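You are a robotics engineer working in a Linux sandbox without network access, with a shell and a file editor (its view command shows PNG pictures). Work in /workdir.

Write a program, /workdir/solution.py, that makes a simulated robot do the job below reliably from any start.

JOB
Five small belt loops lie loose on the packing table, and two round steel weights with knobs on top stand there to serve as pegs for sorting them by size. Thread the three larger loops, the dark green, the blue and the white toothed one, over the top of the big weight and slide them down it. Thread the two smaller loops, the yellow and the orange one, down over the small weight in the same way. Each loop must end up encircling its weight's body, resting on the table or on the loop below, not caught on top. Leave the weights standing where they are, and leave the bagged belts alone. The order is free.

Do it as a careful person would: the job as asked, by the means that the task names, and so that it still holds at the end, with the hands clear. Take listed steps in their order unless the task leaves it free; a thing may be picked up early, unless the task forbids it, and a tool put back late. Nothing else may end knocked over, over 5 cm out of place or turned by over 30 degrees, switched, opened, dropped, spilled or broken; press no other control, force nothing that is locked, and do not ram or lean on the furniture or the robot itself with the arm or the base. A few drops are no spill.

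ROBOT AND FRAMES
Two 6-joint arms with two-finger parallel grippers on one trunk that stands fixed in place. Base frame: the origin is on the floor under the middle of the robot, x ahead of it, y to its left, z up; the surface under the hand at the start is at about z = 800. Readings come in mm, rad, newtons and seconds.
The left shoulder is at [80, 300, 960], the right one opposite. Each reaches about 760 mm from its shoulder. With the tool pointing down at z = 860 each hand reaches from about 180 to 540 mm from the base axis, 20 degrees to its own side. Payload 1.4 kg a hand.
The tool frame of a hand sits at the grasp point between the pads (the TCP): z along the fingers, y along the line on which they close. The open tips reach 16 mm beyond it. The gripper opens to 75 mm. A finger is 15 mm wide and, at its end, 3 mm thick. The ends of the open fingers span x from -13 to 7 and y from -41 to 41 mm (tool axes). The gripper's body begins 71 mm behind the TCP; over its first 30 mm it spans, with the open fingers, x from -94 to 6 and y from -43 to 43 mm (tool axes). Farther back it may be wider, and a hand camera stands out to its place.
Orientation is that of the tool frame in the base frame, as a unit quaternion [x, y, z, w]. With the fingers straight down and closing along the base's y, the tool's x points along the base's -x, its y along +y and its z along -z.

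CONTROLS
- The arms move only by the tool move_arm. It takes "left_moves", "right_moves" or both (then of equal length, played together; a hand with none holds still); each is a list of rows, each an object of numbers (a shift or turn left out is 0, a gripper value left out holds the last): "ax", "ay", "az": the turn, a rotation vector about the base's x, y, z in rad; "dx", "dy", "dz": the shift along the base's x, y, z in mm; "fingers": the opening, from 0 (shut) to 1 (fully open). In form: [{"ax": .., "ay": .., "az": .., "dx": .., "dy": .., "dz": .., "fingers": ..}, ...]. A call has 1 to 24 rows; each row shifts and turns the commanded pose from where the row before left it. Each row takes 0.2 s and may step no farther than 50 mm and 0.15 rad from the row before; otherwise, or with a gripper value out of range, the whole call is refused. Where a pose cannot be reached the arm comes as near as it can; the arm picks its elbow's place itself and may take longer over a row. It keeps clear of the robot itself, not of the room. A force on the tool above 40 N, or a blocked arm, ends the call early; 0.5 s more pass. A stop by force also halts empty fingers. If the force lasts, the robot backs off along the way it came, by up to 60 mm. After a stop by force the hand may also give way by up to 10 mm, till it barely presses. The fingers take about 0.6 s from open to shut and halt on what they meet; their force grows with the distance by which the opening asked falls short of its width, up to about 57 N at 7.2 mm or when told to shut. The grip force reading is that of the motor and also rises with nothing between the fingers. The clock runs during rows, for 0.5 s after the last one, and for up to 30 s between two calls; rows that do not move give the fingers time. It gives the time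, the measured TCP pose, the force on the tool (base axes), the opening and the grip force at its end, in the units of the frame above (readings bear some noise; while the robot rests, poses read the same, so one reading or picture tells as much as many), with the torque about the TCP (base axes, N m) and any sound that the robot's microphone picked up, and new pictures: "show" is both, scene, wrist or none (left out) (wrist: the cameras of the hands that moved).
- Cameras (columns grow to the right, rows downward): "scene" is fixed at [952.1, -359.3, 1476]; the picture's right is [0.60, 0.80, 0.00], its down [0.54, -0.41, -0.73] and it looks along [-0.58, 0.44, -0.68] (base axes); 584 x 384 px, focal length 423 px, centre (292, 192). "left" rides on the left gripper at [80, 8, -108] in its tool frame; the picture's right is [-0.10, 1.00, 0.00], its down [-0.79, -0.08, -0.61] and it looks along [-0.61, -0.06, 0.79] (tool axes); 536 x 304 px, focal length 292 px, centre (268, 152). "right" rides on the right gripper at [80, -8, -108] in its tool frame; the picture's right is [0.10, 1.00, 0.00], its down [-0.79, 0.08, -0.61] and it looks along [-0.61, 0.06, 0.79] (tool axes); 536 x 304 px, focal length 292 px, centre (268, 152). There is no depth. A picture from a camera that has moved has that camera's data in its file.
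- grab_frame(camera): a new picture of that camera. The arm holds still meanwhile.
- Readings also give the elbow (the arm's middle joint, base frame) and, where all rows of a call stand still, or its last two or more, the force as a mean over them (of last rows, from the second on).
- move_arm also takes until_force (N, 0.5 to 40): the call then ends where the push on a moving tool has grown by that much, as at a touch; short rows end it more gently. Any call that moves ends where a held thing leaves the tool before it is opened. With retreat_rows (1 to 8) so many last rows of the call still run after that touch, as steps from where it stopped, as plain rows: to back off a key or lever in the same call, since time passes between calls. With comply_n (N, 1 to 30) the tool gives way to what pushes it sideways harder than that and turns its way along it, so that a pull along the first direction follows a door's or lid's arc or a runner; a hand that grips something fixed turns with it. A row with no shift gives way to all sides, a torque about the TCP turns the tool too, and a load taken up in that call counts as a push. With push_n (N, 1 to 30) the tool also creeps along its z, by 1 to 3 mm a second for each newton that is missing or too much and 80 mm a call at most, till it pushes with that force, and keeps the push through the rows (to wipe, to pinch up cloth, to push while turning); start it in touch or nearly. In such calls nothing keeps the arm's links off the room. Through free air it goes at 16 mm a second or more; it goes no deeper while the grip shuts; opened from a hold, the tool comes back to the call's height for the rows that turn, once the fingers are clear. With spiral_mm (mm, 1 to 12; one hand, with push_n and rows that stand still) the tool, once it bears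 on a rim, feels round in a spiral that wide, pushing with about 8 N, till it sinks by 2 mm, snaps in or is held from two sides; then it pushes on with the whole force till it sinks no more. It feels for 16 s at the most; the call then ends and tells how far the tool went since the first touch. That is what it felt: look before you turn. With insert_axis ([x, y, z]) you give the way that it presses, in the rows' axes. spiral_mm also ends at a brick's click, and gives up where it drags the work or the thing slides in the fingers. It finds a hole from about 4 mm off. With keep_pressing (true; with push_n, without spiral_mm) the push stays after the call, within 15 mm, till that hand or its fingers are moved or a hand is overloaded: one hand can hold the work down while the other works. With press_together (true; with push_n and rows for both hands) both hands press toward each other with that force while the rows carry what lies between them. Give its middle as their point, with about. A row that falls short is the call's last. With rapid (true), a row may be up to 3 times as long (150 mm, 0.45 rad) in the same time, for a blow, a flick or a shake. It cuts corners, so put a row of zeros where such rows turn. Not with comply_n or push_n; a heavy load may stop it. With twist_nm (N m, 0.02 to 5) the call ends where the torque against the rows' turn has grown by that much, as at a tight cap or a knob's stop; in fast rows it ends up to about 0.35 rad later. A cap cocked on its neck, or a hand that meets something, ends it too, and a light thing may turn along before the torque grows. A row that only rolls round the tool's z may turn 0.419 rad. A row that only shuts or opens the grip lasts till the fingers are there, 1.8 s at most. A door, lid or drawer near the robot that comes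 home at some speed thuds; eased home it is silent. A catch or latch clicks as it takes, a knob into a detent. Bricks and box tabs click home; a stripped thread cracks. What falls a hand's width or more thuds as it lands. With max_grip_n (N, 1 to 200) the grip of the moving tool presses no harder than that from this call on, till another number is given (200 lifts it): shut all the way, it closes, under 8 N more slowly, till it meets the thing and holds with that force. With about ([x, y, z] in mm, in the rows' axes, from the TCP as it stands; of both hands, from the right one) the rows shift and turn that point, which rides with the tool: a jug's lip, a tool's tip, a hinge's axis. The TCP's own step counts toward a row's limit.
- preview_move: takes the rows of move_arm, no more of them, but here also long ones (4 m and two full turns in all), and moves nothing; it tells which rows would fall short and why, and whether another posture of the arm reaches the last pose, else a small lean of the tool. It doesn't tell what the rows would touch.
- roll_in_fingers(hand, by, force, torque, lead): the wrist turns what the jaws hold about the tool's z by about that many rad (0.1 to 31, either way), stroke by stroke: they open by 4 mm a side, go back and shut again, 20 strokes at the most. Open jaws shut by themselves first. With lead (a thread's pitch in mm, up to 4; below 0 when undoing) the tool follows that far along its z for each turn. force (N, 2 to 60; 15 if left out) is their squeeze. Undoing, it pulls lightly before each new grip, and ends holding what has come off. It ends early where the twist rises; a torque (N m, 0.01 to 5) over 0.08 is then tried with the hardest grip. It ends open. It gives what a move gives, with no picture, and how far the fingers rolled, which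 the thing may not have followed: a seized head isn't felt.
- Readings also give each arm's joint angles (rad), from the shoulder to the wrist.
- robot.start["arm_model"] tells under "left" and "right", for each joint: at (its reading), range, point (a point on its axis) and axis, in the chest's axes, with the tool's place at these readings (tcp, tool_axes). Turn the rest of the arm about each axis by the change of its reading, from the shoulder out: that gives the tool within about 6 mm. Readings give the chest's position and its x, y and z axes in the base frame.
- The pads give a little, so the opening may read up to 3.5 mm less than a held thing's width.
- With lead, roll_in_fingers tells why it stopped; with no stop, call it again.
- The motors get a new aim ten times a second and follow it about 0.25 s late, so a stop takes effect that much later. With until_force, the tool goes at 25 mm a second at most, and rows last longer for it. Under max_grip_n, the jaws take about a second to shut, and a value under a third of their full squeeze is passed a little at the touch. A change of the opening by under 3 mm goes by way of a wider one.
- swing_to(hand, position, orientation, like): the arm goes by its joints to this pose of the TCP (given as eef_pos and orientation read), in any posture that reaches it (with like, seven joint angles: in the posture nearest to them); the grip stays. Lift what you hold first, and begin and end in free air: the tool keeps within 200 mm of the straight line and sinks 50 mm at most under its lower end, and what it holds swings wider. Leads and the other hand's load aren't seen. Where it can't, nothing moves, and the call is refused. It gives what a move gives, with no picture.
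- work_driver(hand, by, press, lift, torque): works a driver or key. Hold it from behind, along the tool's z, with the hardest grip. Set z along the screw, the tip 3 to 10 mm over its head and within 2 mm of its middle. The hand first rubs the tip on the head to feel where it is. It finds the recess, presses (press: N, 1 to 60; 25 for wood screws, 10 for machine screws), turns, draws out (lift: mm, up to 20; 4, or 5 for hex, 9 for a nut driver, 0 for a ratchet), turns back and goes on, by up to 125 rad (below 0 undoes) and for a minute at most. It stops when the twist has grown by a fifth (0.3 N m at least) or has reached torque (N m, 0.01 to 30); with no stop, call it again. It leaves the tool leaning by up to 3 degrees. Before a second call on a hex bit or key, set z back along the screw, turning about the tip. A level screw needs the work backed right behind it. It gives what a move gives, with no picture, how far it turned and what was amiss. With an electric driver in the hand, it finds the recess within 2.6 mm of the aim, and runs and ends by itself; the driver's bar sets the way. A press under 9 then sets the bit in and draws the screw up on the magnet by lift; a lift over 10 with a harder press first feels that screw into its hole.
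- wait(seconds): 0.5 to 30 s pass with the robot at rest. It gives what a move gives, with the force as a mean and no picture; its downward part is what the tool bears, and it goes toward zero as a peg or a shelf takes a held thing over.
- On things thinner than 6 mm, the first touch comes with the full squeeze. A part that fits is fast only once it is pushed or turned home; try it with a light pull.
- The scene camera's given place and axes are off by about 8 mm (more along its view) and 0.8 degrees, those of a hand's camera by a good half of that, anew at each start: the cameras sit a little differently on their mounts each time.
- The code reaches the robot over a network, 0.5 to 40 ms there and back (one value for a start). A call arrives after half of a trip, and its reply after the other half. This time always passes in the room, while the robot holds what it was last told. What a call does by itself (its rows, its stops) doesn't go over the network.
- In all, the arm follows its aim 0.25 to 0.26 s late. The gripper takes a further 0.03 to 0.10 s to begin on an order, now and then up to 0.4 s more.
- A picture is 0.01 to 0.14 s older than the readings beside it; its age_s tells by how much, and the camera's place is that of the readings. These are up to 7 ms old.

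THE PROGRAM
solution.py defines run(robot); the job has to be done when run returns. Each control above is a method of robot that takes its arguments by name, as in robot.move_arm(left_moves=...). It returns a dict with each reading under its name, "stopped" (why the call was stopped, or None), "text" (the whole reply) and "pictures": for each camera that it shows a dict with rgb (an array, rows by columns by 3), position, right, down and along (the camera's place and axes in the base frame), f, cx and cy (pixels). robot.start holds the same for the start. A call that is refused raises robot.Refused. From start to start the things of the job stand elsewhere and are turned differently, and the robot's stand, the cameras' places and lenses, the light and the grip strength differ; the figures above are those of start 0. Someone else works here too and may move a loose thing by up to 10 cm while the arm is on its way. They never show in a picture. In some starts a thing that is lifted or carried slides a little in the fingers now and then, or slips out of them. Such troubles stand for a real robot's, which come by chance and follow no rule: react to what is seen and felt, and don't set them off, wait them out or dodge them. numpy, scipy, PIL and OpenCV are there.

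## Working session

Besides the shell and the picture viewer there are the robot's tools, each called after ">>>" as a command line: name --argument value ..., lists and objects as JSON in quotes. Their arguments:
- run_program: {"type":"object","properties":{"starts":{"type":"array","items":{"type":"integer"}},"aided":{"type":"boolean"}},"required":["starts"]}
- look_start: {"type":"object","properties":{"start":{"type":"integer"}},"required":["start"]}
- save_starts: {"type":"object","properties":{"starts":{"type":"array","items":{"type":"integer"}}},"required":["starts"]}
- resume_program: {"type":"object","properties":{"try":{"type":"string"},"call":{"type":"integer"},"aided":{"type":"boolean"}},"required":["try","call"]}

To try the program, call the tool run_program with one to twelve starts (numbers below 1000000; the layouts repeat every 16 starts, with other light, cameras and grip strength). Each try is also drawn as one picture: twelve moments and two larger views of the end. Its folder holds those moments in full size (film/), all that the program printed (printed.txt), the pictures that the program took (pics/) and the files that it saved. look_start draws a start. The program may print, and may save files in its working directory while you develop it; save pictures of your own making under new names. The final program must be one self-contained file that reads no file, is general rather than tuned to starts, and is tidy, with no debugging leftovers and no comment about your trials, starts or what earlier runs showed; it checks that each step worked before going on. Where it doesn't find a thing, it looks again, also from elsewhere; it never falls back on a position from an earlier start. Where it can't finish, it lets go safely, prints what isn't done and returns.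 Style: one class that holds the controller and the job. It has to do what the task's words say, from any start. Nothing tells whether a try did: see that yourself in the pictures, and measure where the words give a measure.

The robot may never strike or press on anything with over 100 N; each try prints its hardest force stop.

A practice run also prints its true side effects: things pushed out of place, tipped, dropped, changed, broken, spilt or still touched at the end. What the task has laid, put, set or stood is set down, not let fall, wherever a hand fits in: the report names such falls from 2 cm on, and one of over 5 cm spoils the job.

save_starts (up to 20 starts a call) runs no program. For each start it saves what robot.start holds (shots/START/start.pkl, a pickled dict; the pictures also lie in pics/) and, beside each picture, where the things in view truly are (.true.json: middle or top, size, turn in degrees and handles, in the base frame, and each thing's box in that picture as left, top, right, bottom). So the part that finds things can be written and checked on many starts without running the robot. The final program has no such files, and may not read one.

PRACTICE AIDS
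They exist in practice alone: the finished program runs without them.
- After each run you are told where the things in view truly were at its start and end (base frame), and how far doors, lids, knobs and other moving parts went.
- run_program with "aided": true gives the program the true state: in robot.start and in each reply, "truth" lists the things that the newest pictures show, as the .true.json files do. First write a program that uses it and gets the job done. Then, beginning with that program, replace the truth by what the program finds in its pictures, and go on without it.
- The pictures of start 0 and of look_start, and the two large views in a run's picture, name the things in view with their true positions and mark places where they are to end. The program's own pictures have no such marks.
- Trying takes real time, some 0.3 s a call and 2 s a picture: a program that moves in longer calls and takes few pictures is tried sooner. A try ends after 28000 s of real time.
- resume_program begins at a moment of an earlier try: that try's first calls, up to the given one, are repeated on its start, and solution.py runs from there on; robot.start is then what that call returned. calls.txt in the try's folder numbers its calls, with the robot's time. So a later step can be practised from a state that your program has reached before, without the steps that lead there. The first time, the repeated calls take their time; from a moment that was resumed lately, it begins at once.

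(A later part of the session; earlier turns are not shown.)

```bash
cd /workdir && cat dev/build.sh && cat dev/src_044/a_head.py dev/src_044/b_vision.py
```

```text
#!/bin/bash
cd /workdir
if [ "$1" = final ]; then cat src/a_head.py src/b_vision.py src/c_arm.py src/d_job.py src/z_tail.py > solution.py
else cat src/a_head.py src/b_vision.py src/c_arm.py src/d_job.py dev/debug.py $1 > solution.py; fi
python3 -m py_compile solution.py && wc -l solution.py
"""Sort five belt loops onto two check weights.

Each loop is pinched by its wall, carried over its weight and lowered under
the hand camera, which sees loop and weight together. Lengths are in mm, poses
are 4 x 4 matrices, and a thing's frame lies in the middle of its underside.
"""
import cv2
import numpy as np
from numpy.linalg import inv, norm
from scipy.spatial.transform import Rotation

TABLE = 800.0
HANDS = {"left": 1, "right": -1}

# The loops in the order of work: outer half axes, height, wall thickness, how much of the
# visible hole is not to be counted on, hue in degrees, and the weight that each goes on.
LOOPS = {
    "blue": dict(axes=(45, 45), height=15.5, wall=2.3, sag=5.7, hue=212, weight="big"),
    "white": dict(axes=(45, 45), height=16.0, wall=3.7, sag=5.2, hue=215, weight="big"),
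    "orange": dict(axes=(27, 27), height=7.6, wall=2.3, sag=3.3, hue=22, weight="small"),
    "yellow": dict(axes=(30, 30), height=11.8, wall=2.3, sag=3.7, hue=48, weight="small"),
    "green": dict(axes=(41.5, 24.7), height=12.6, wall=2.3, sag=0.7, hue=140, weight="big"),
}
# Radius and height of the rims of a weight: foot, shoulder, neck and knob.
RIMS = np.array([(28.9, 1.5), (28.9, 42.4), (27.3, 44.1), (11.2, 44.6), (11.2, 57.2),
                 (18.7, 57.3), (18.7, 64.3), (17.0, 66.0)])
WEIGHTS = {name: dict(axes=(28.9 * scale,) * 2, height=66 * scale, shoulder=44.1 * scale,
                      knob=18.7 * scale, rims=RIMS * scale)
           for name, scale in (("big", 1.0), ("small", 0.585))}
THINGS = {**LOOPS, **WEIGHTS}

UP = np.array([0.0, 0.0, 1.0])
DOWN = np.diag([-1.0, 1.0, -1.0, 1.0])
TIP = np.array([7.0, 0.0, 16.0])    # the corner of the fingertips that is lowest when the tool leans
PAD = np.array([1.0, 0.0, 12.0])    # the point of the pads that takes a loop's wall
EYE = np.array([80, 0, -108])       # about where the camera rides on the tool
DEPTH = 8.0                         # how far the fingertips reach down the wall
GAPE = 30.0                         # opening with which the fingers straddle a wall
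EASE = 5.0                          # by how much they open to let go
OPEN = 75.0
TRAVEL = TABLE + 86                 # height at which the tool and its load pass over everything
SLIDE = 8.0                         # room under a carried loop, in case it slides in the fingers
LEANS = np.radians([0, 6, 12, 18, 24, 30, 35, 40, 44, 47])
REACH = 740.0                       # distance from a shoulder up to which things are looked for
WEIGHT_FIT = 0.58                   # share of its outline that must fit for a weight in a new place
NEVER = 1000.0                      # cost of what cannot be done
PATIENCE = 10                       # setbacks after which a loop is given up
STEPS = 90                          # steps after which the job is given up

SCALE = np.array([1, 1, 1, 80, 80, 80])    # weighs shifts against turns
JOINTS = [0, 1, 3, 4, 5, 6]
# How far a joint's command runs ahead of it against friction, turning up and down; a first guess.
LEAD = np.array([[2.5, 13, 8, 5, 4, 4.5], [-2.5, -17, -8, -6, -4, -4.5]]) / 1000


def rigid(shift=(0, 0, 0), turn=(0, 0, 0)):
    """Pose, or stack of poses, from shifts and rotation vectors."""
    shift, turn = np.broadcast_arrays(np.array(shift, float), np.array(turn, float))
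    pose = np.tile(np.eye(4), shift.shape[:-1] + (1, 1))
    matrices = Rotation.from_rotvec(np.array(turn).reshape(-1, 3)).as_matrix()
    pose[..., :3, :3] = matrices.reshape(shift.shape + (3,))
    pose[..., :3, 3] = shift
    return pose


def offset(pose, origin):
    """Shift and rotation vector, in base axes, that lead from origin to pose."""
    turn = pose[..., :3, :3] @ origin[..., :3, :3].swapaxes(-1, -2)
    turn = Rotation.from_matrix(turn.reshape(-1, 3, 3)).as_rotvec().reshape(turn.shape[:-1])
    return np.concatenate([pose[..., :3, 3] - origin[..., :3, 3], turn], axis=-1)


def displaced(pose, change):
    """The pose shifted and turned about its own origin: the inverse of offset."""
    change = np.asarray(change, float)
    result = rigid(turn=change[..., 3:]) @ pose
    result[..., :3, 3] = pose[..., :3, 3] + change[..., :3]
    return result


def apply(pose, points):
    return points @ pose[..., :3, :3].swapaxes(-1, -2) + pose[..., None, :3, 3]


def flat(spot, yaw=0.0, height=0.0):
    """Level pose, or stack of poses, over a spot of the table."""
    shift = np.array(spot, float)[..., [0, 1, 1]] * (1, 1, 0) + np.multiply.outer(TABLE + height, UP)
    return rigid(shift, np.multiply.outer(yaw, UP))


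def leaning(lean):
    """Tool poses whose fingers point down and, by these angles, along x."""
    return rigid(turn=np.multiply.outer(lean, (0, -1, 0))) @ DOWN


def heading(pose):
    """The angle of a pose about the vertical; for a tool, the way that it leans."""
    return np.arctan2(-pose[..., 0, 1], pose[..., 1, 1])


def tilt(pose):
    return np.arccos(np.minimum(np.abs(pose[..., 2, 2]), 1))


def nearer(spot):
    return "left" if spot[1] > 0 else "right"


def lattice(*coordinates):
    return np.stack(np.meshgrid(*coordinates, indexing="ij"), axis=-1).reshape(-1, len(coordinates))


def ramp(value, low, high):
    return np.clip((value - low) / (high - low), 0, 1)


def sample(image, pixels):
    """Bilinear samples of an image at a two-dimensional array of (column, row) pairs."""
    return cv2.remap(image, pixels.astype(np.float32), None, cv2.INTER_LINEAR)


class Setback(Exception):
    """A step did not work out; the message tells how."""


class LoopSorter:
    """The controller of both arms and the job."""

    def __init__(self, robot):
        self.robot, self.start, self.reading = robot, robot.start, robot.start
        self.random = np.random.default_rng(0)
        self.command = {hand: self.measured(hand) for hand in HANDS}
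        self.lead = {hand: LEAD.copy() for hand in HANDS}
        self.fix = {hand: np.zeros(6) for hand in HANDS}    # from the tool as read to the tool as seen
        self.doubt = dict.fromkeys(HANDS, 16.0)             # how far off that still may be
        self.seats = {hand: [] for hand in HANDS}           # measured places of the camera on the tool
        self.parked = set()
        self.place = {}                                     # pose of each thing that has been found
        self.stand = {}                                     # where each weight was last seen from close by
        self.refuted = {name: [] for name in THINGS}        # places where each thing proved not to be
        self.missed = []                                    # tool poses at which a pinch failed
        self.threaded = []
        self.held = None                                    # name of the loop in the fingers
        self.holder = None
        self.grasp = None                                   # its pose in the tool's frame
        self.attempts = 0                                   # tries at threading that are left to this grip
        self.moves = dict.fromkeys(LOOPS, 0)                # how often each loop was set aside
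        self.setbacks = dict.fromkeys(LOOPS, 0)

    # ---------------------------------------------------------------- shapes

    @staticmethod
    def distance(name, points):
        """Rough signed distance from points, in a thing's frame, to that thing."""
        thing = THINGS[name]
        x, y, z = np.moveaxis(points, -1, 0)
        if name in WEIGHTS:
            beside = np.hypot(x, y) - np.interp(z, thing["rims"][:, 1], thing["rims"][:, 0])
            over_body = np.maximum(np.hypot(x, y) - thing["axes"][0], z - thing["shoulder"])
            beside = np.where(z > thing["shoulder"], np.minimum(beside, over_body), beside)
        else:
            a, b = thing["axes"]
            scale = np.hypot(x / a, y / b) + 1e-9
            outside = (scale - 1) * scale / (np.hypot(x / a ** 2, y / b ** 2) + 1e-9 / b)
            beside = np.maximum(outside, -outside - thing["wall"])
        return np.maximum(beside, np.maximum(z - thing["height"], -z))

    @staticmethod
    def thickness(up):
        """Thickness of a finger at this distance from its end."""
        return 3 + 0.4 * up + 0.3 * np.maximum(up - 20, 0)

    def hull(self, opening, whole=True):
        """Points on the fingers and, if whole, on the gripper's body and camera; tool frame."""
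        up, along, side, depth = lattice(np.arange(0, 70, 4.0), np.linspace(0, 1, 5), (-1, 1), (0, 1)).T
        fingers = np.c_[TIP[0] - along * (15 + 0.8 * up),
                        side * (opening / 2 + depth * self.thickness(up)), TIP[2] - up]
        body = lattice(np.linspace(-94, 6, 4), np.linspace(-45, 45, 4), (-71, -105, -140))
        camera = lattice((35, 65, 98), (-28, 0, 28), (-100, -125))
        return np.r_[fingers, body, camera] if whole else fingers

    @staticmethod
    def rim(name, inset=0.0):
        """Points round a loop's underside, in its frame."""
        angle = np.radians(np.arange(0, 360, 10))
        return np.c_[np.c_[np.cos(angle), np.sin(angle)] * np.subtract(LOOPS[name]["axes"], inset), 0 * angle]

    @staticmethod
    def contour(name, eye):
        """Edge points of a thing seen from eye, in its frame.

        Rows hold the point, a point farther along the edge, a point on the edge's coloured
        side, and the cue that marks this side: 0 none, 1 the hue, 2 the hue or the dark lining.
        """
        thing = THINGS[name]
        a, b = thing["axes"]

        def at(angle, inset, z):
            return np.c_[(a - inset) * np.cos(angle), (b - inset) * np.sin(angle), z + 0 * angle]

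        if name in WEIGHTS:
            rims = [(a - r, z, 0, 0, (0, 0)) for r, z in thing["rims"]]
            flank, flank_cue = thing["rims"][1, 1], 0
        else:
            flank, wall = thing["height"], thing["wall"]
            if name == "white":
                inset, cues, flank_cue = wall, [(0, -1), (-1, 0), (0, 1), (-1, 1)], 0
            else:
                inset, cues, flank_cue = wall / 2, [(1, -1), (-1, 2), (1, -1), (-1, 2)], 1
            rims = [(d, z, inset, abs(z - 1.2), cue) for (d, z), cue in
                    zip([(0, 0), (0, flank), (wall, flank), (wall, 0)], cues)]
        rows = []
        for inset, z, marked_inset, marked_z, (near_cue, far_cue) in rims:
            count = int(np.clip(60 * (a - inset) / a, 24, 60))
            angle = (np.arange(count) + 0.5) * 2 * np.pi / count
            point, ahead = at(angle, inset, z), at(angle + 0.02, inset, z)
            cue = np.where(np.cross(ahead - point, eye - point)[:, 2] < 0, near_cue, far_cue)
            rows.append(np.c_[point, ahead, at(angle, marked_inset, marked_z), cue][cue >= 0])
        half = np.arccos(min(1, 1 / np.hypot(eye[0] / a, eye[1] / b)))
        z = np.linspace(0.15, 0.85, max(2, int(8 * flank / a))) * flank
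        for side in (-half, half):
            angle = np.arctan2(eye[1] / b, eye[0] / a) + side + 0 * z
            rows.append(np.c_[at(angle, 0, z), at(angle, 0, z + 1), at(angle, 1, z), flank_cue + 0 * z])
        return np.vstack(rows)

    # ---------------------------------------------------------------- seeing

    def view(self, picture, hand=None):
        """A picture in the table's white, with the best known pose of its camera."""
        rgb = picture["rgb"].astype(np.float32)
        grey = rgb.mean(axis=2)
        plain = (np.ptp(rgb, axis=2) < 0.2 * (grey + 20)) & (grey >= np.percentile(grey, 55))
        image = cv2.GaussianBlur(rgb / np.median(rgb[plain], axis=0), (0, 0), 0.7)
        pose = rigid(picture["position"])
        axes = np.c_[picture["right"], picture["down"], picture["along"]]
        pose[:3, :3] = Rotation.from_matrix(axes).as_matrix()
        view = dict(image=image, hsv=cv2.cvtColor(image, cv2.COLOR_RGB2HSV), pose=pose, hand=hand,
                    f=picture["f"], centre=np.array([picture["cx"], picture["cy"]]) - 0.5,
                    near=pose[2, 3] < TABLE + 300)
        if hand:
            view["pose"] = inv(self.measured(hand)) @ pose
            self.align(view)
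            view["tool"] = self.tool(hand)
            view["pose"] = view["tool"] @ view["pose"]
        return view

    def align(self, view):
        """Correct a hand camera's place, in the tool's frame, by the tips of the open fingers."""
        opening, seats = self.opening(view["hand"]), self.seats[view["hand"]]
        if opening > OPEN - 5:
            tips = TIP - 2.4 * UP + np.outer((-1, 1), (0, opening / 2 + 1.5, 0))
            pixels = self.project(view, tips)[:, None] + lattice(*[np.arange(-25, 25.1, 0.5)] * 2)
            dark, arc = ramp(view["hsv"][..., 2], 0.7, 0.3), np.radians(np.arange(0, 181, 30))
            within, around = (np.mean([sample(dark, pixels + step) for step in steps], axis=0) for steps in
                              ([(0, 1), (0, 3), (0, 6)], np.c_[5 * np.cos(arc), -3 * np.sin(arc)]))
            rays = (pixels[(0, 1), (within - around).argmax(axis=1)] - view["centre"]) / view["f"]
            planes = np.vstack([np.c_[np.eye(2), -ray] for ray in rays]) @ view["pose"][:3, :3].T
            seat, misfit = np.linalg.lstsq(planes, (planes * tips.repeat(2, axis=0)).sum(axis=1), None)[:2]
            if (within - around).max(axis=1).min() > 0.85 and misfit.sum() < 1:
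                seats.append(seat)
        if seats:
            view["pose"][:3, 3] = np.median(seats, axis=0)

    @staticmethod
    def project(view, points):
        local = apply(inv(view["pose"]), points)
        return view["f"] * local[..., :2] / np.maximum(local[..., 2:], 1) + view["centre"]

    @staticmethod
    def cues(view, name):
        """Two maps: where the picture has the thing's hue, and where that or a dark lining."""
        if name not in view:
            hue, saturation, value = cv2.split(view["hsv"])
            tint = 0 * hue
            if name in LOOPS:
                away = np.abs((hue - LOOPS[name]["hue"] + 180) % 360 - 180)
                pale, dim = 0.15 if view["near"] else 0.07, 0.04 if name == "white" else 0.1
                tint = ramp(saturation, pale, 2.3 * pale) * ramp(value, dim, 2 * dim) * ramp(away, 24, 12)
            view[name] = np.dstack([tint, np.maximum(tint, ramp(value, 0.42, 0.25))])
        return view[name]

    def outline(self, view, name, pose, occlusion=True):
        """Visible edge points of a thing: base points, pixels, outward normals and cues."""
        eye = view["pose"][:3, 3]
        rows = self.contour(name, apply(inv(pose), eye[None])[0])
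        points, ahead, marked = (apply(pose, rows[:, i:i + 3]) for i in (0, 3, 6))
        pixels = self.project(view, points)
        normals = (self.project(view, ahead) - pixels)[:, ::-1] * (1, -1)
        normals /= norm(normals, axis=1, keepdims=True) + 1e-9
        normals[((self.project(view, marked) - pixels) * normals).sum(axis=1) > 0] *= -1
        toward = (eye - points) / norm(eye - points, axis=1, keepdims=True)
        rays = points[:, None] + toward[:, None] * np.arange(1.5, 110, 0.9)[:, None]
        seen = self.distance(name, apply(inv(pose), rays)).min(axis=1) > -0.3
        if occlusion:
            size = view["image"].shape[1::-1]
            seen &= ((pixels > 4) & (pixels < np.subtract(size, 5))).all(axis=1)
            rays = points[:, None] + toward[:, None] * np.arange(1.5, 190, 2)[:, None]
            for other, place in self.place.items():
                if other != name and norm(rays[:, ::4] - place[:3, 3], axis=2).min() < 75:
                    seen &= self.distance(other, apply(inv(place), rays)).min(axis=1) > 0.6
        if occlusion and view["hand"]:
            rays = eye - toward[:, None] * np.minimum(
                np.arange(30, 160, 2.0), norm(eye - points, axis=1)[:, None])[..., None]
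            x, y, z = np.moveaxis(apply(inv(view["tool"]), rays), -1, 0)
            up, out = TIP[2] + 3 - z, np.abs(y) - self.opening(view["hand"]) / 2
            finger = (out > -3) & (out < self.thickness(up) + 2) | (up > 80)
            seen &= ~(finger & (up > 0) & (x < TIP[0] + 3) & (x > -8 - up)).any(axis=1)
        return points[seen], pixels[seen], normals[seen], rows[seen, 9].astype(int)

    def exposure(self, view, name, pose):
        """The share of a thing's outline that is in the picture and not hidden."""
        return len(self.outline(view, name, pose)[0]) / (len(self.outline(view, name, pose, False)[0]) + 1)

    def edges(self, view, name, pixels, normals, cue, reach):
        """For each outline point, the offset to the fitting edge within reach, and its weight."""
        steps = np.arange(-reach - 2.5, reach + 2.6, 0.5)
        lines = pixels[:, None] + normals[:, None] * steps[:, None]
        across = 1.5 * (normals[:, ::-1] * (1, -1))[:, None]
        colour, mark = (sum(sample(image, lines + side * across) for side in (-1, 0, 1)) / 3
                        for image in (view["image"], self.cues(view, name)))
        each, steps = np.arange(len(pixels)), steps[5:-5]
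        mark = mark[each, :, np.maximum(cue - 1, 0)]
        rise = np.maximum(mark[:, :-10], mark[:, 3:-7]) - mark[:, 10:]
        gate = np.where(cue[:, None] > 0, ramp(rise, 0.15, 0.65), 1)
        trend = colour[:, 8:] - colour[:, :-8]
        trend /= np.sqrt(3) * norm(trend, axis=2, keepdims=True) + 1e-6
        slope = np.maximum(((colour[:, 5:-3] - colour[:, 3:-5]) * trend).sum(axis=2), 0)
        before, middle, after = slope[:, :-2], slope[:, 1:-1], slope[:, 2:]
        strength = np.where(cue[:, None] > 0, middle, np.sqrt(np.minimum(middle, 0.08)))
        merit = gate * strength * (middle > before) * (middle >= after) * np.exp(-(steps / reach) ** 2)
        best = each, merit.argmax(axis=1)
        bend = np.minimum(before[best] - 2 * middle[best] + after[best], -1e-9)
        shift = steps[best[1]] + np.clip(0.25 * (before[best] - after[best]) / bend, -0.5, 0.5)
        weight = np.where(cue > 0, ramp(middle[best], 0.015, 0.055), ramp(middle[best], 0.005, 0.02))
        return shift, weight * gate[best] * (merit[best] > 0)

    def refine(self, view, name, pose, prior, spread, reaches):
        """Pull a thing's outline onto the edges; gives the pose and the share that fits."""
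        for reach in reaches:
            points, pixels, normals, cue = self.outline(view, name, pose)
            if len(points) < 30:
                return pose, 0.0
            shift, weight = self.edges(view, name, pixels, normals, cue, reach)
            trust = weight * np.where(cue > 0, 1, 0.6)
            pull = np.stack([((self.project(view, points + 0.1 * axis) - pixels) * normals).sum(axis=1)
                             for axis in np.eye(3)], axis=1) / 0.1
            jacobian = np.c_[pull, np.cross(points - pose[:3, 3], pull)]
            change = np.zeros(6)
            for _ in range(8):
                rest = shift - jacobian @ change
                weighted = jacobian.T * trust / (1 + (rest / (0.4 * reach)) ** 2)
                change = np.linalg.solve(weighted @ jacobian + np.diag(spread ** -2),
                                         weighted @ shift - offset(pose, prior) / spread ** 2)
            pose = displaced(pose, change)
        slack = np.where((name == "white") & (cue > 0), 2.0, 1.2)
        return pose, float((weight * np.exp(-(rest / slack) ** 2)).sum() / (len(points) + 10))

    def search(self, view, name, prior, spread):
        """The few shifts of the prior pose at which the outline runs best along edges."""
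        points, _, normals, cue = self.outline(view, name, prior, occlusion=False)
        if name in LOOPS:
            points, normals = points[cue > 0], normals[cue > 0]
        if len(points) < 10:
            return []
        pixel = norm(prior[:3, 3] - view["pose"][:3, 3]) / view["f"]
        tint, lined = cv2.split(self.cues(view, name))
        if name in LOOPS:
            blur = float(np.clip(1.5 / pixel, 1, 3))
            nearby = cv2.dilate(tint, np.ones((int(20 / pixel) + 1,) * 2))
            field = cv2.GaussianBlur(tint if name == "white" else lined * nearby, (0, 0), blur)
        else:
            field = view["image"].mean(axis=2)
        slopes = np.dstack([cv2.Sobel(field, -1, 1, 0), cv2.Sobel(field, -1, 0, 1)]) / 8
        if name in WEIGHTS:
            foreign = np.maximum(lined, ramp(view["hsv"][..., 1], 0.2, 0.35))
            slopes *= 1 - cv2.dilate(foreign, np.ones((5, 5)))[..., None]
        shifts = self.random.standard_normal((6000, 3)) * spread[:3]
        slopes = sample(slopes, self.project(view, points + shifts[:, None]))
        along = (slopes * normals).sum(axis=2)
        if name in LOOPS:
            score = np.clip(-5 * blur * along, 0, 1).mean(axis=1)
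        else:
            score = (along ** 2 / ((slopes ** 2).sum(axis=2) + 0.008 ** 2)).mean(axis=1)
        score -= 0.005 * ((shifts / spread[:3]) ** 2).sum(axis=1)
        centres, found = self.project(view, prior[:3, 3] + shifts), []
        for _ in range(3):
            best = score.argmax()
            found.append(rigid(shifts[best]) @ prior)
            score[norm(centres - centres[best], axis=1) < 4] = -np.inf
        return found

    def match(self, view, name, prior, spread):
        """Best pose of a thing near the prior one, and the share of its outline that fits."""
        spread, ray = np.array(spread, float), prior[:3, 3] - view["pose"][:3, 3]
        reaches = (3, 2, 2, 1.5) if name in WEIGHTS or norm(ray) > 1.2 * view["f"] else (12, 8, 5, 3, 2, 1.5)

        def fits(poses, reaches):
            return [self.refine(view, name, pose, prior, spread, reaches) for pose in poses]

        def best(fits):
            return max(fits, key=lambda fit: fit[1] - 0.003 * norm(offset(fit[0], prior) / spread) ** 2)

        pose, share = best(fits([prior] + self.search(view, name, prior, spread), reaches))
        if name == "white" and view["near"]:    # its faint edges call for more starts, nearer and farther
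            steps = np.outer((0, -3, 3, -6, 6), ray / norm(ray))
            unturned = rigid(steps + (pose - prior)[:3, 3]) @ prior
            return best(fits(rigid(2 * steps) @ pose, reaches) + fits(unturned, (5, 3, 3, 2, 1.5)))
        return pose, share

    def bare(self, view):
        """Map of where the picture shows nothing but table."""
        _, saturation, value = cv2.split(view["hsv"])
        return ramp(saturation, 0.25, 0.12) * ramp(value, 0.45, 0.65)

    @staticmethod
    def covered(spots, things):
        """Whether spots lie within any of these pairs of a thing and a place."""
        return sum((norm(spots[..., :2] - place[:2, 3], axis=-1) < THINGS[name]["axes"][0] + 10)
                   & (spots[..., 2] < place[2, 3] + 9) for name, place in things) > np.zeros(spots.shape[:-1])

    def taken(self, name, spots):
        """Whether these spots hold another thing that could pass for this one."""
        own = [name, self.held] + [loop for loop in self.threaded if LOOPS[loop]["weight"] == name]
        return self.covered(spots, [(other, place) for other, place in self.place.items() if other not in own
                                    and (name in WEIGHTS or {name, other} == {"white", "blue"})])

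    def ruled_out(self, name, spots):
        """Whether these spots are taken, or were searched for this thing in vain."""
        return self.taken(name, spots) | self.covered(spots, [(name, place) for place in self.refuted[name]])

    def candidates(self, view, name):
        """The spots of the table that have most of a thing's colour, the likeliest first."""
        thing, cell = THINGS[name], 4.0
        grid = np.stack(np.meshgrid(np.arange(180, 880, cell), np.arange(-560, 560, cell),
                                    [TABLE]), axis=-1)[:, :, 0]
        pixels = self.project(view, grid + UP * thing["height"] / 2)
        bare = sample(self.bare(view), pixels)
        if name in LOOPS:
            likeness = sample(self.cues(view, name), pixels)[..., 0]
        else:
            _, saturation, value = cv2.split(sample(view["hsv"], pixels))
            level = cv2.morphologyEx(value, cv2.MORPH_CLOSE, np.ones((35, 35)))
            likeness = ramp(value / (level + 1e-3), 0.92, 0.7) * ramp(value, 0.25, 0.4)
            likeness *= ramp(saturation, 0.25, 0.12)
        size = thing["axes"][0] / cell
        inside = sample(np.ones_like(view["hsv"][..., 0]), pixels)
        around = (cv2.GaussianBlur(bare, (0, 0), size + 4)
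                  / (cv2.GaussianBlur(inside, (0, 0), size + 4) + 1e-3))
        score = cv2.GaussianBlur(likeness, (0, 0), 0.8 * size) * ramp(around, 0.5, 0.8)
        score[self.ruled_out(name, grid)] = 0
        score[np.hypot(grid[..., 0] - 80, np.abs(grid[..., 1]) - 300) > REACH] = 0
        if view["hand"]:
            score[norm(grid - view["pose"][:3, 3], axis=-1) > 430] = 0
        if name in self.stand:
            score[norm(grid - self.stand[name], axis=-1) > 130] = 0
        spots, floor = [], max(0.01, 0.25 * score.max())
        while score.max() > floor:
            spots.append(grid.reshape(-1, 3)[score.argmax()])
            score[norm(grid - spots[-1], axis=-1) < thing["axes"][0] + 20] = 0
        return spots
```

```bash
cd /workdir && cat dev/src_044/c_arm.py
```

```text
    # ---------------------------------------------------------------- arms

    def measured(self, hand):
        turn = Rotation.from_quat(self.reading[hand + "_orientation"]).as_rotvec()
        return rigid(self.reading[hand + "_eef_pos"], turn)

    def tool(self, hand):
        return displaced(self.measured(hand), self.fix[hand])

    def opening(self, hand):
        return self.reading[hand + "_opening"]

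    def forward(self, hand, angles):
        """Tool poses and Jacobians for rows of joint angles."""
        model = self.start["arm_model"][hand]
        pose, lines = rigid(np.tile(self.start["chest position"], (len(angles), 1))), []
        for joint, angle in zip(JOINTS, angles.T):
            point, axis = np.array(model["point"][joint]), np.array(model["axis"][joint])
            pose = pose @ rigid(point, np.outer(angle - model["at"][joint], axis / norm(axis)))
            lines.append((pose[:, :3, 3], pose[:, :3, :3] @ axis))
            pose = pose @ rigid(-point)
        pose = pose @ rigid(model["tcp"], Rotation.from_matrix(model["tool_axes"]).inv().as_rotvec())
        return pose, np.dstack([np.c_[np.cross(axis, pose[:, :3, 3] - point), axis] for point, axis in lines])

    def solve(self, hand, poses, margin=0.06):
        """Joint angles for a stack of poses as read, and by how much these are missed."""
        model = self.start["arm_model"][hand]
        low, high = (np.array(model["range"])[JOINTS] + (margin, -margin)).T
        low[2] += 0.35 + 2 * margin
        angles = np.tile(np.array(model["at"])[JOINTS], (len(poses), 1))
        for _ in range(40):
            reached, jacobian = self.forward(hand, angles)
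            error, jacobian = offset(poses, reached) * SCALE, jacobian * SCALE[:, None]
            beyond = angles - np.clip(angles, low, high)
            wall = 1e6 * (beyond != 0)
            damping = (30 + 30 * norm(error, axis=1)[:, None] + wall)[:, None] * np.eye(6)
            pull = np.einsum("nij,ni->nj", jacobian, error) - wall * beyond
            step = np.linalg.solve(jacobian.swapaxes(1, 2) @ jacobian + damping, pull[..., None])[..., 0]
            angles += step / np.maximum(1, 3 * norm(step, axis=1))[:, None]
            if np.abs(step).max() < 1e-5:
                break
        return angles, norm(offset(poses, self.forward(hand, angles)[0]) * SCALE, axis=1)

    def bearing(self, hand, spot):
        """Direction from the arm's first joint to a spot."""
        base = np.add(self.start["arm_model"][hand]["point"][0], self.start["chest position"])
        return np.arctan2(spot[..., 1] - base[1], spot[..., 0] - base[0])

    def play(self, hand, rows, **options):
        """Send rows to one arm, and notice when they were cut short or the load is gone."""
        for first in range(0, len(rows), 24):
            self.reading = self.robot.move_arm(**{hand + "_moves": rows[first:first + 24]}, **options)
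            if self.reading["stopped"]:
                self.command[hand] = self.measured(hand)
            if hand == self.holder:
                self.place[self.held] = self.tool(hand) @ self.grasp
                if self.opening(hand) < 0.4:
                    name, self.held, self.holder = self.held, None, None
                    self.forget(name)
                    raise Setback(f"the {name} loop is no longer in the fingers")
            if self.reading["stopped"]:
                raise Setback(self.reading["stopped"])

    def grip(self, hand, opening):
        self.play(hand, [{"fingers": min(1.0, opening / OPEN)}, {"dx": 0.0}])

    def move(self, hand, goal, step=30.0, opening=None, touching=False):
        """Take the tool straight to a pose, leading each joint by its friction.

        Gives the shift that is still missing. Moves that touch nothing teach the leads.
        """
        start = self.measured(hand)
        change = offset(displaced(goal, -self.fix[hand]), start)
        count = int(max(norm(change[:3]), 350 * norm(change[3:])) / step) + 1
        path = self.solve(hand, displaced(start, np.outer(np.linspace(0, 1, count + 1), change)), 0.05)[0]
        path[0], commanded = self.solve(hand, np.array([start, self.command[hand]]), -0.1)[0]
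        leads, ways = [np.clip(commanded - path[0], *self.lead[hand][::-1])], np.zeros(6)
        for turn in np.diff(path, axis=0):
            ways = np.where(np.abs(turn) > 5e-4 / count, np.sign(turn), ways)
            leads.append(np.select([ways > 0, ways < 0], self.lead[hand], leads[-1]))
        rows = []
        for aim in self.forward(hand, (path + leads)[1:])[0]:
            row = offset(aim, self.command[hand])
            parts = int(max(norm(row[:3]) / 48, norm(row[3:]) / 0.14)) + 1
            rows += [dict(zip(("dx", "dy", "dz", "ax", "ay", "az"), map(float, row / parts)))] * parts
            self.command[hand] = aim
        if opening is not None:
            rows[0] = dict(rows[0], fingers=min(1.0, opening / OPEN))
        self.parked.discard(hand)
        self.doubt[hand] = np.hypot(self.doubt[hand], 0.02 * norm(change[:3]) + 5 * norm(change[3:]))
        self.play(hand, rows + [{"dx": 0.0}])
        if not touching:
            short = path[-1] - self.solve(hand, self.measured(hand)[None], -0.1)[0][0]
            taught = self.lead[hand] + 0.2 * short * np.array([ways > 0, ways < 0])
            self.lead[hand] = np.clip(taught, LEAD - 0.02, LEAD + 0.02)
        return goal[:3, 3] - self.tool(hand)[:3, 3]

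    def settle(self, hand, goal, sideways, vertical):
        """Correct the tool's place until it is that near to a pose."""
        for _ in range(6):
            missing = (goal - self.tool(hand))[:3, 3]
            if norm(missing[:2]) < sideways and abs(missing[2]) < vertical:
                return
            self.move(hand, goal, step=8.0)

    def raised(self, hand, pose):
        """The tool's pose, lifted where need be so that it and its load are at travel height."""
        points = self.hull(OPEN)
        if hand == self.holder:
            points = np.r_[points, apply(self.grasp, self.rim(self.held) - SLIDE * UP)]
        return rigid(UP * max(0.0, TRAVEL - apply(pose, points)[:, 2].min())) @ pose

    def rise(self, hand):
        pose = self.tool(hand)
        if self.raised(hand, pose)[2, 3] > pose[2, 3] + 6:
            self.move(hand, self.raised(hand, pose), step=12.0)

    def travel(self, hand, goal, opening=None):
        """Go over everything to a pose, or to the travel height above it."""
        for other in HANDS:
            if other != hand:
                self.park(other)
        self.rise(hand)
        if norm(self.move(hand, self.raised(hand, goal), opening=opening)) > 40:
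            raise Setback(f"the {hand} hand did not get where it was sent")

    def park(self, hand):
        """Take a hand out of the other's way and out of the scene camera's view of the table."""
        if hand not in self.parked:
            side = HANDS[hand]
            self.rise(hand)
            self.move(hand, flat((300, 380 * side), 0.3 * side, 150) @ DOWN)
            self.parked.add(hand)
```

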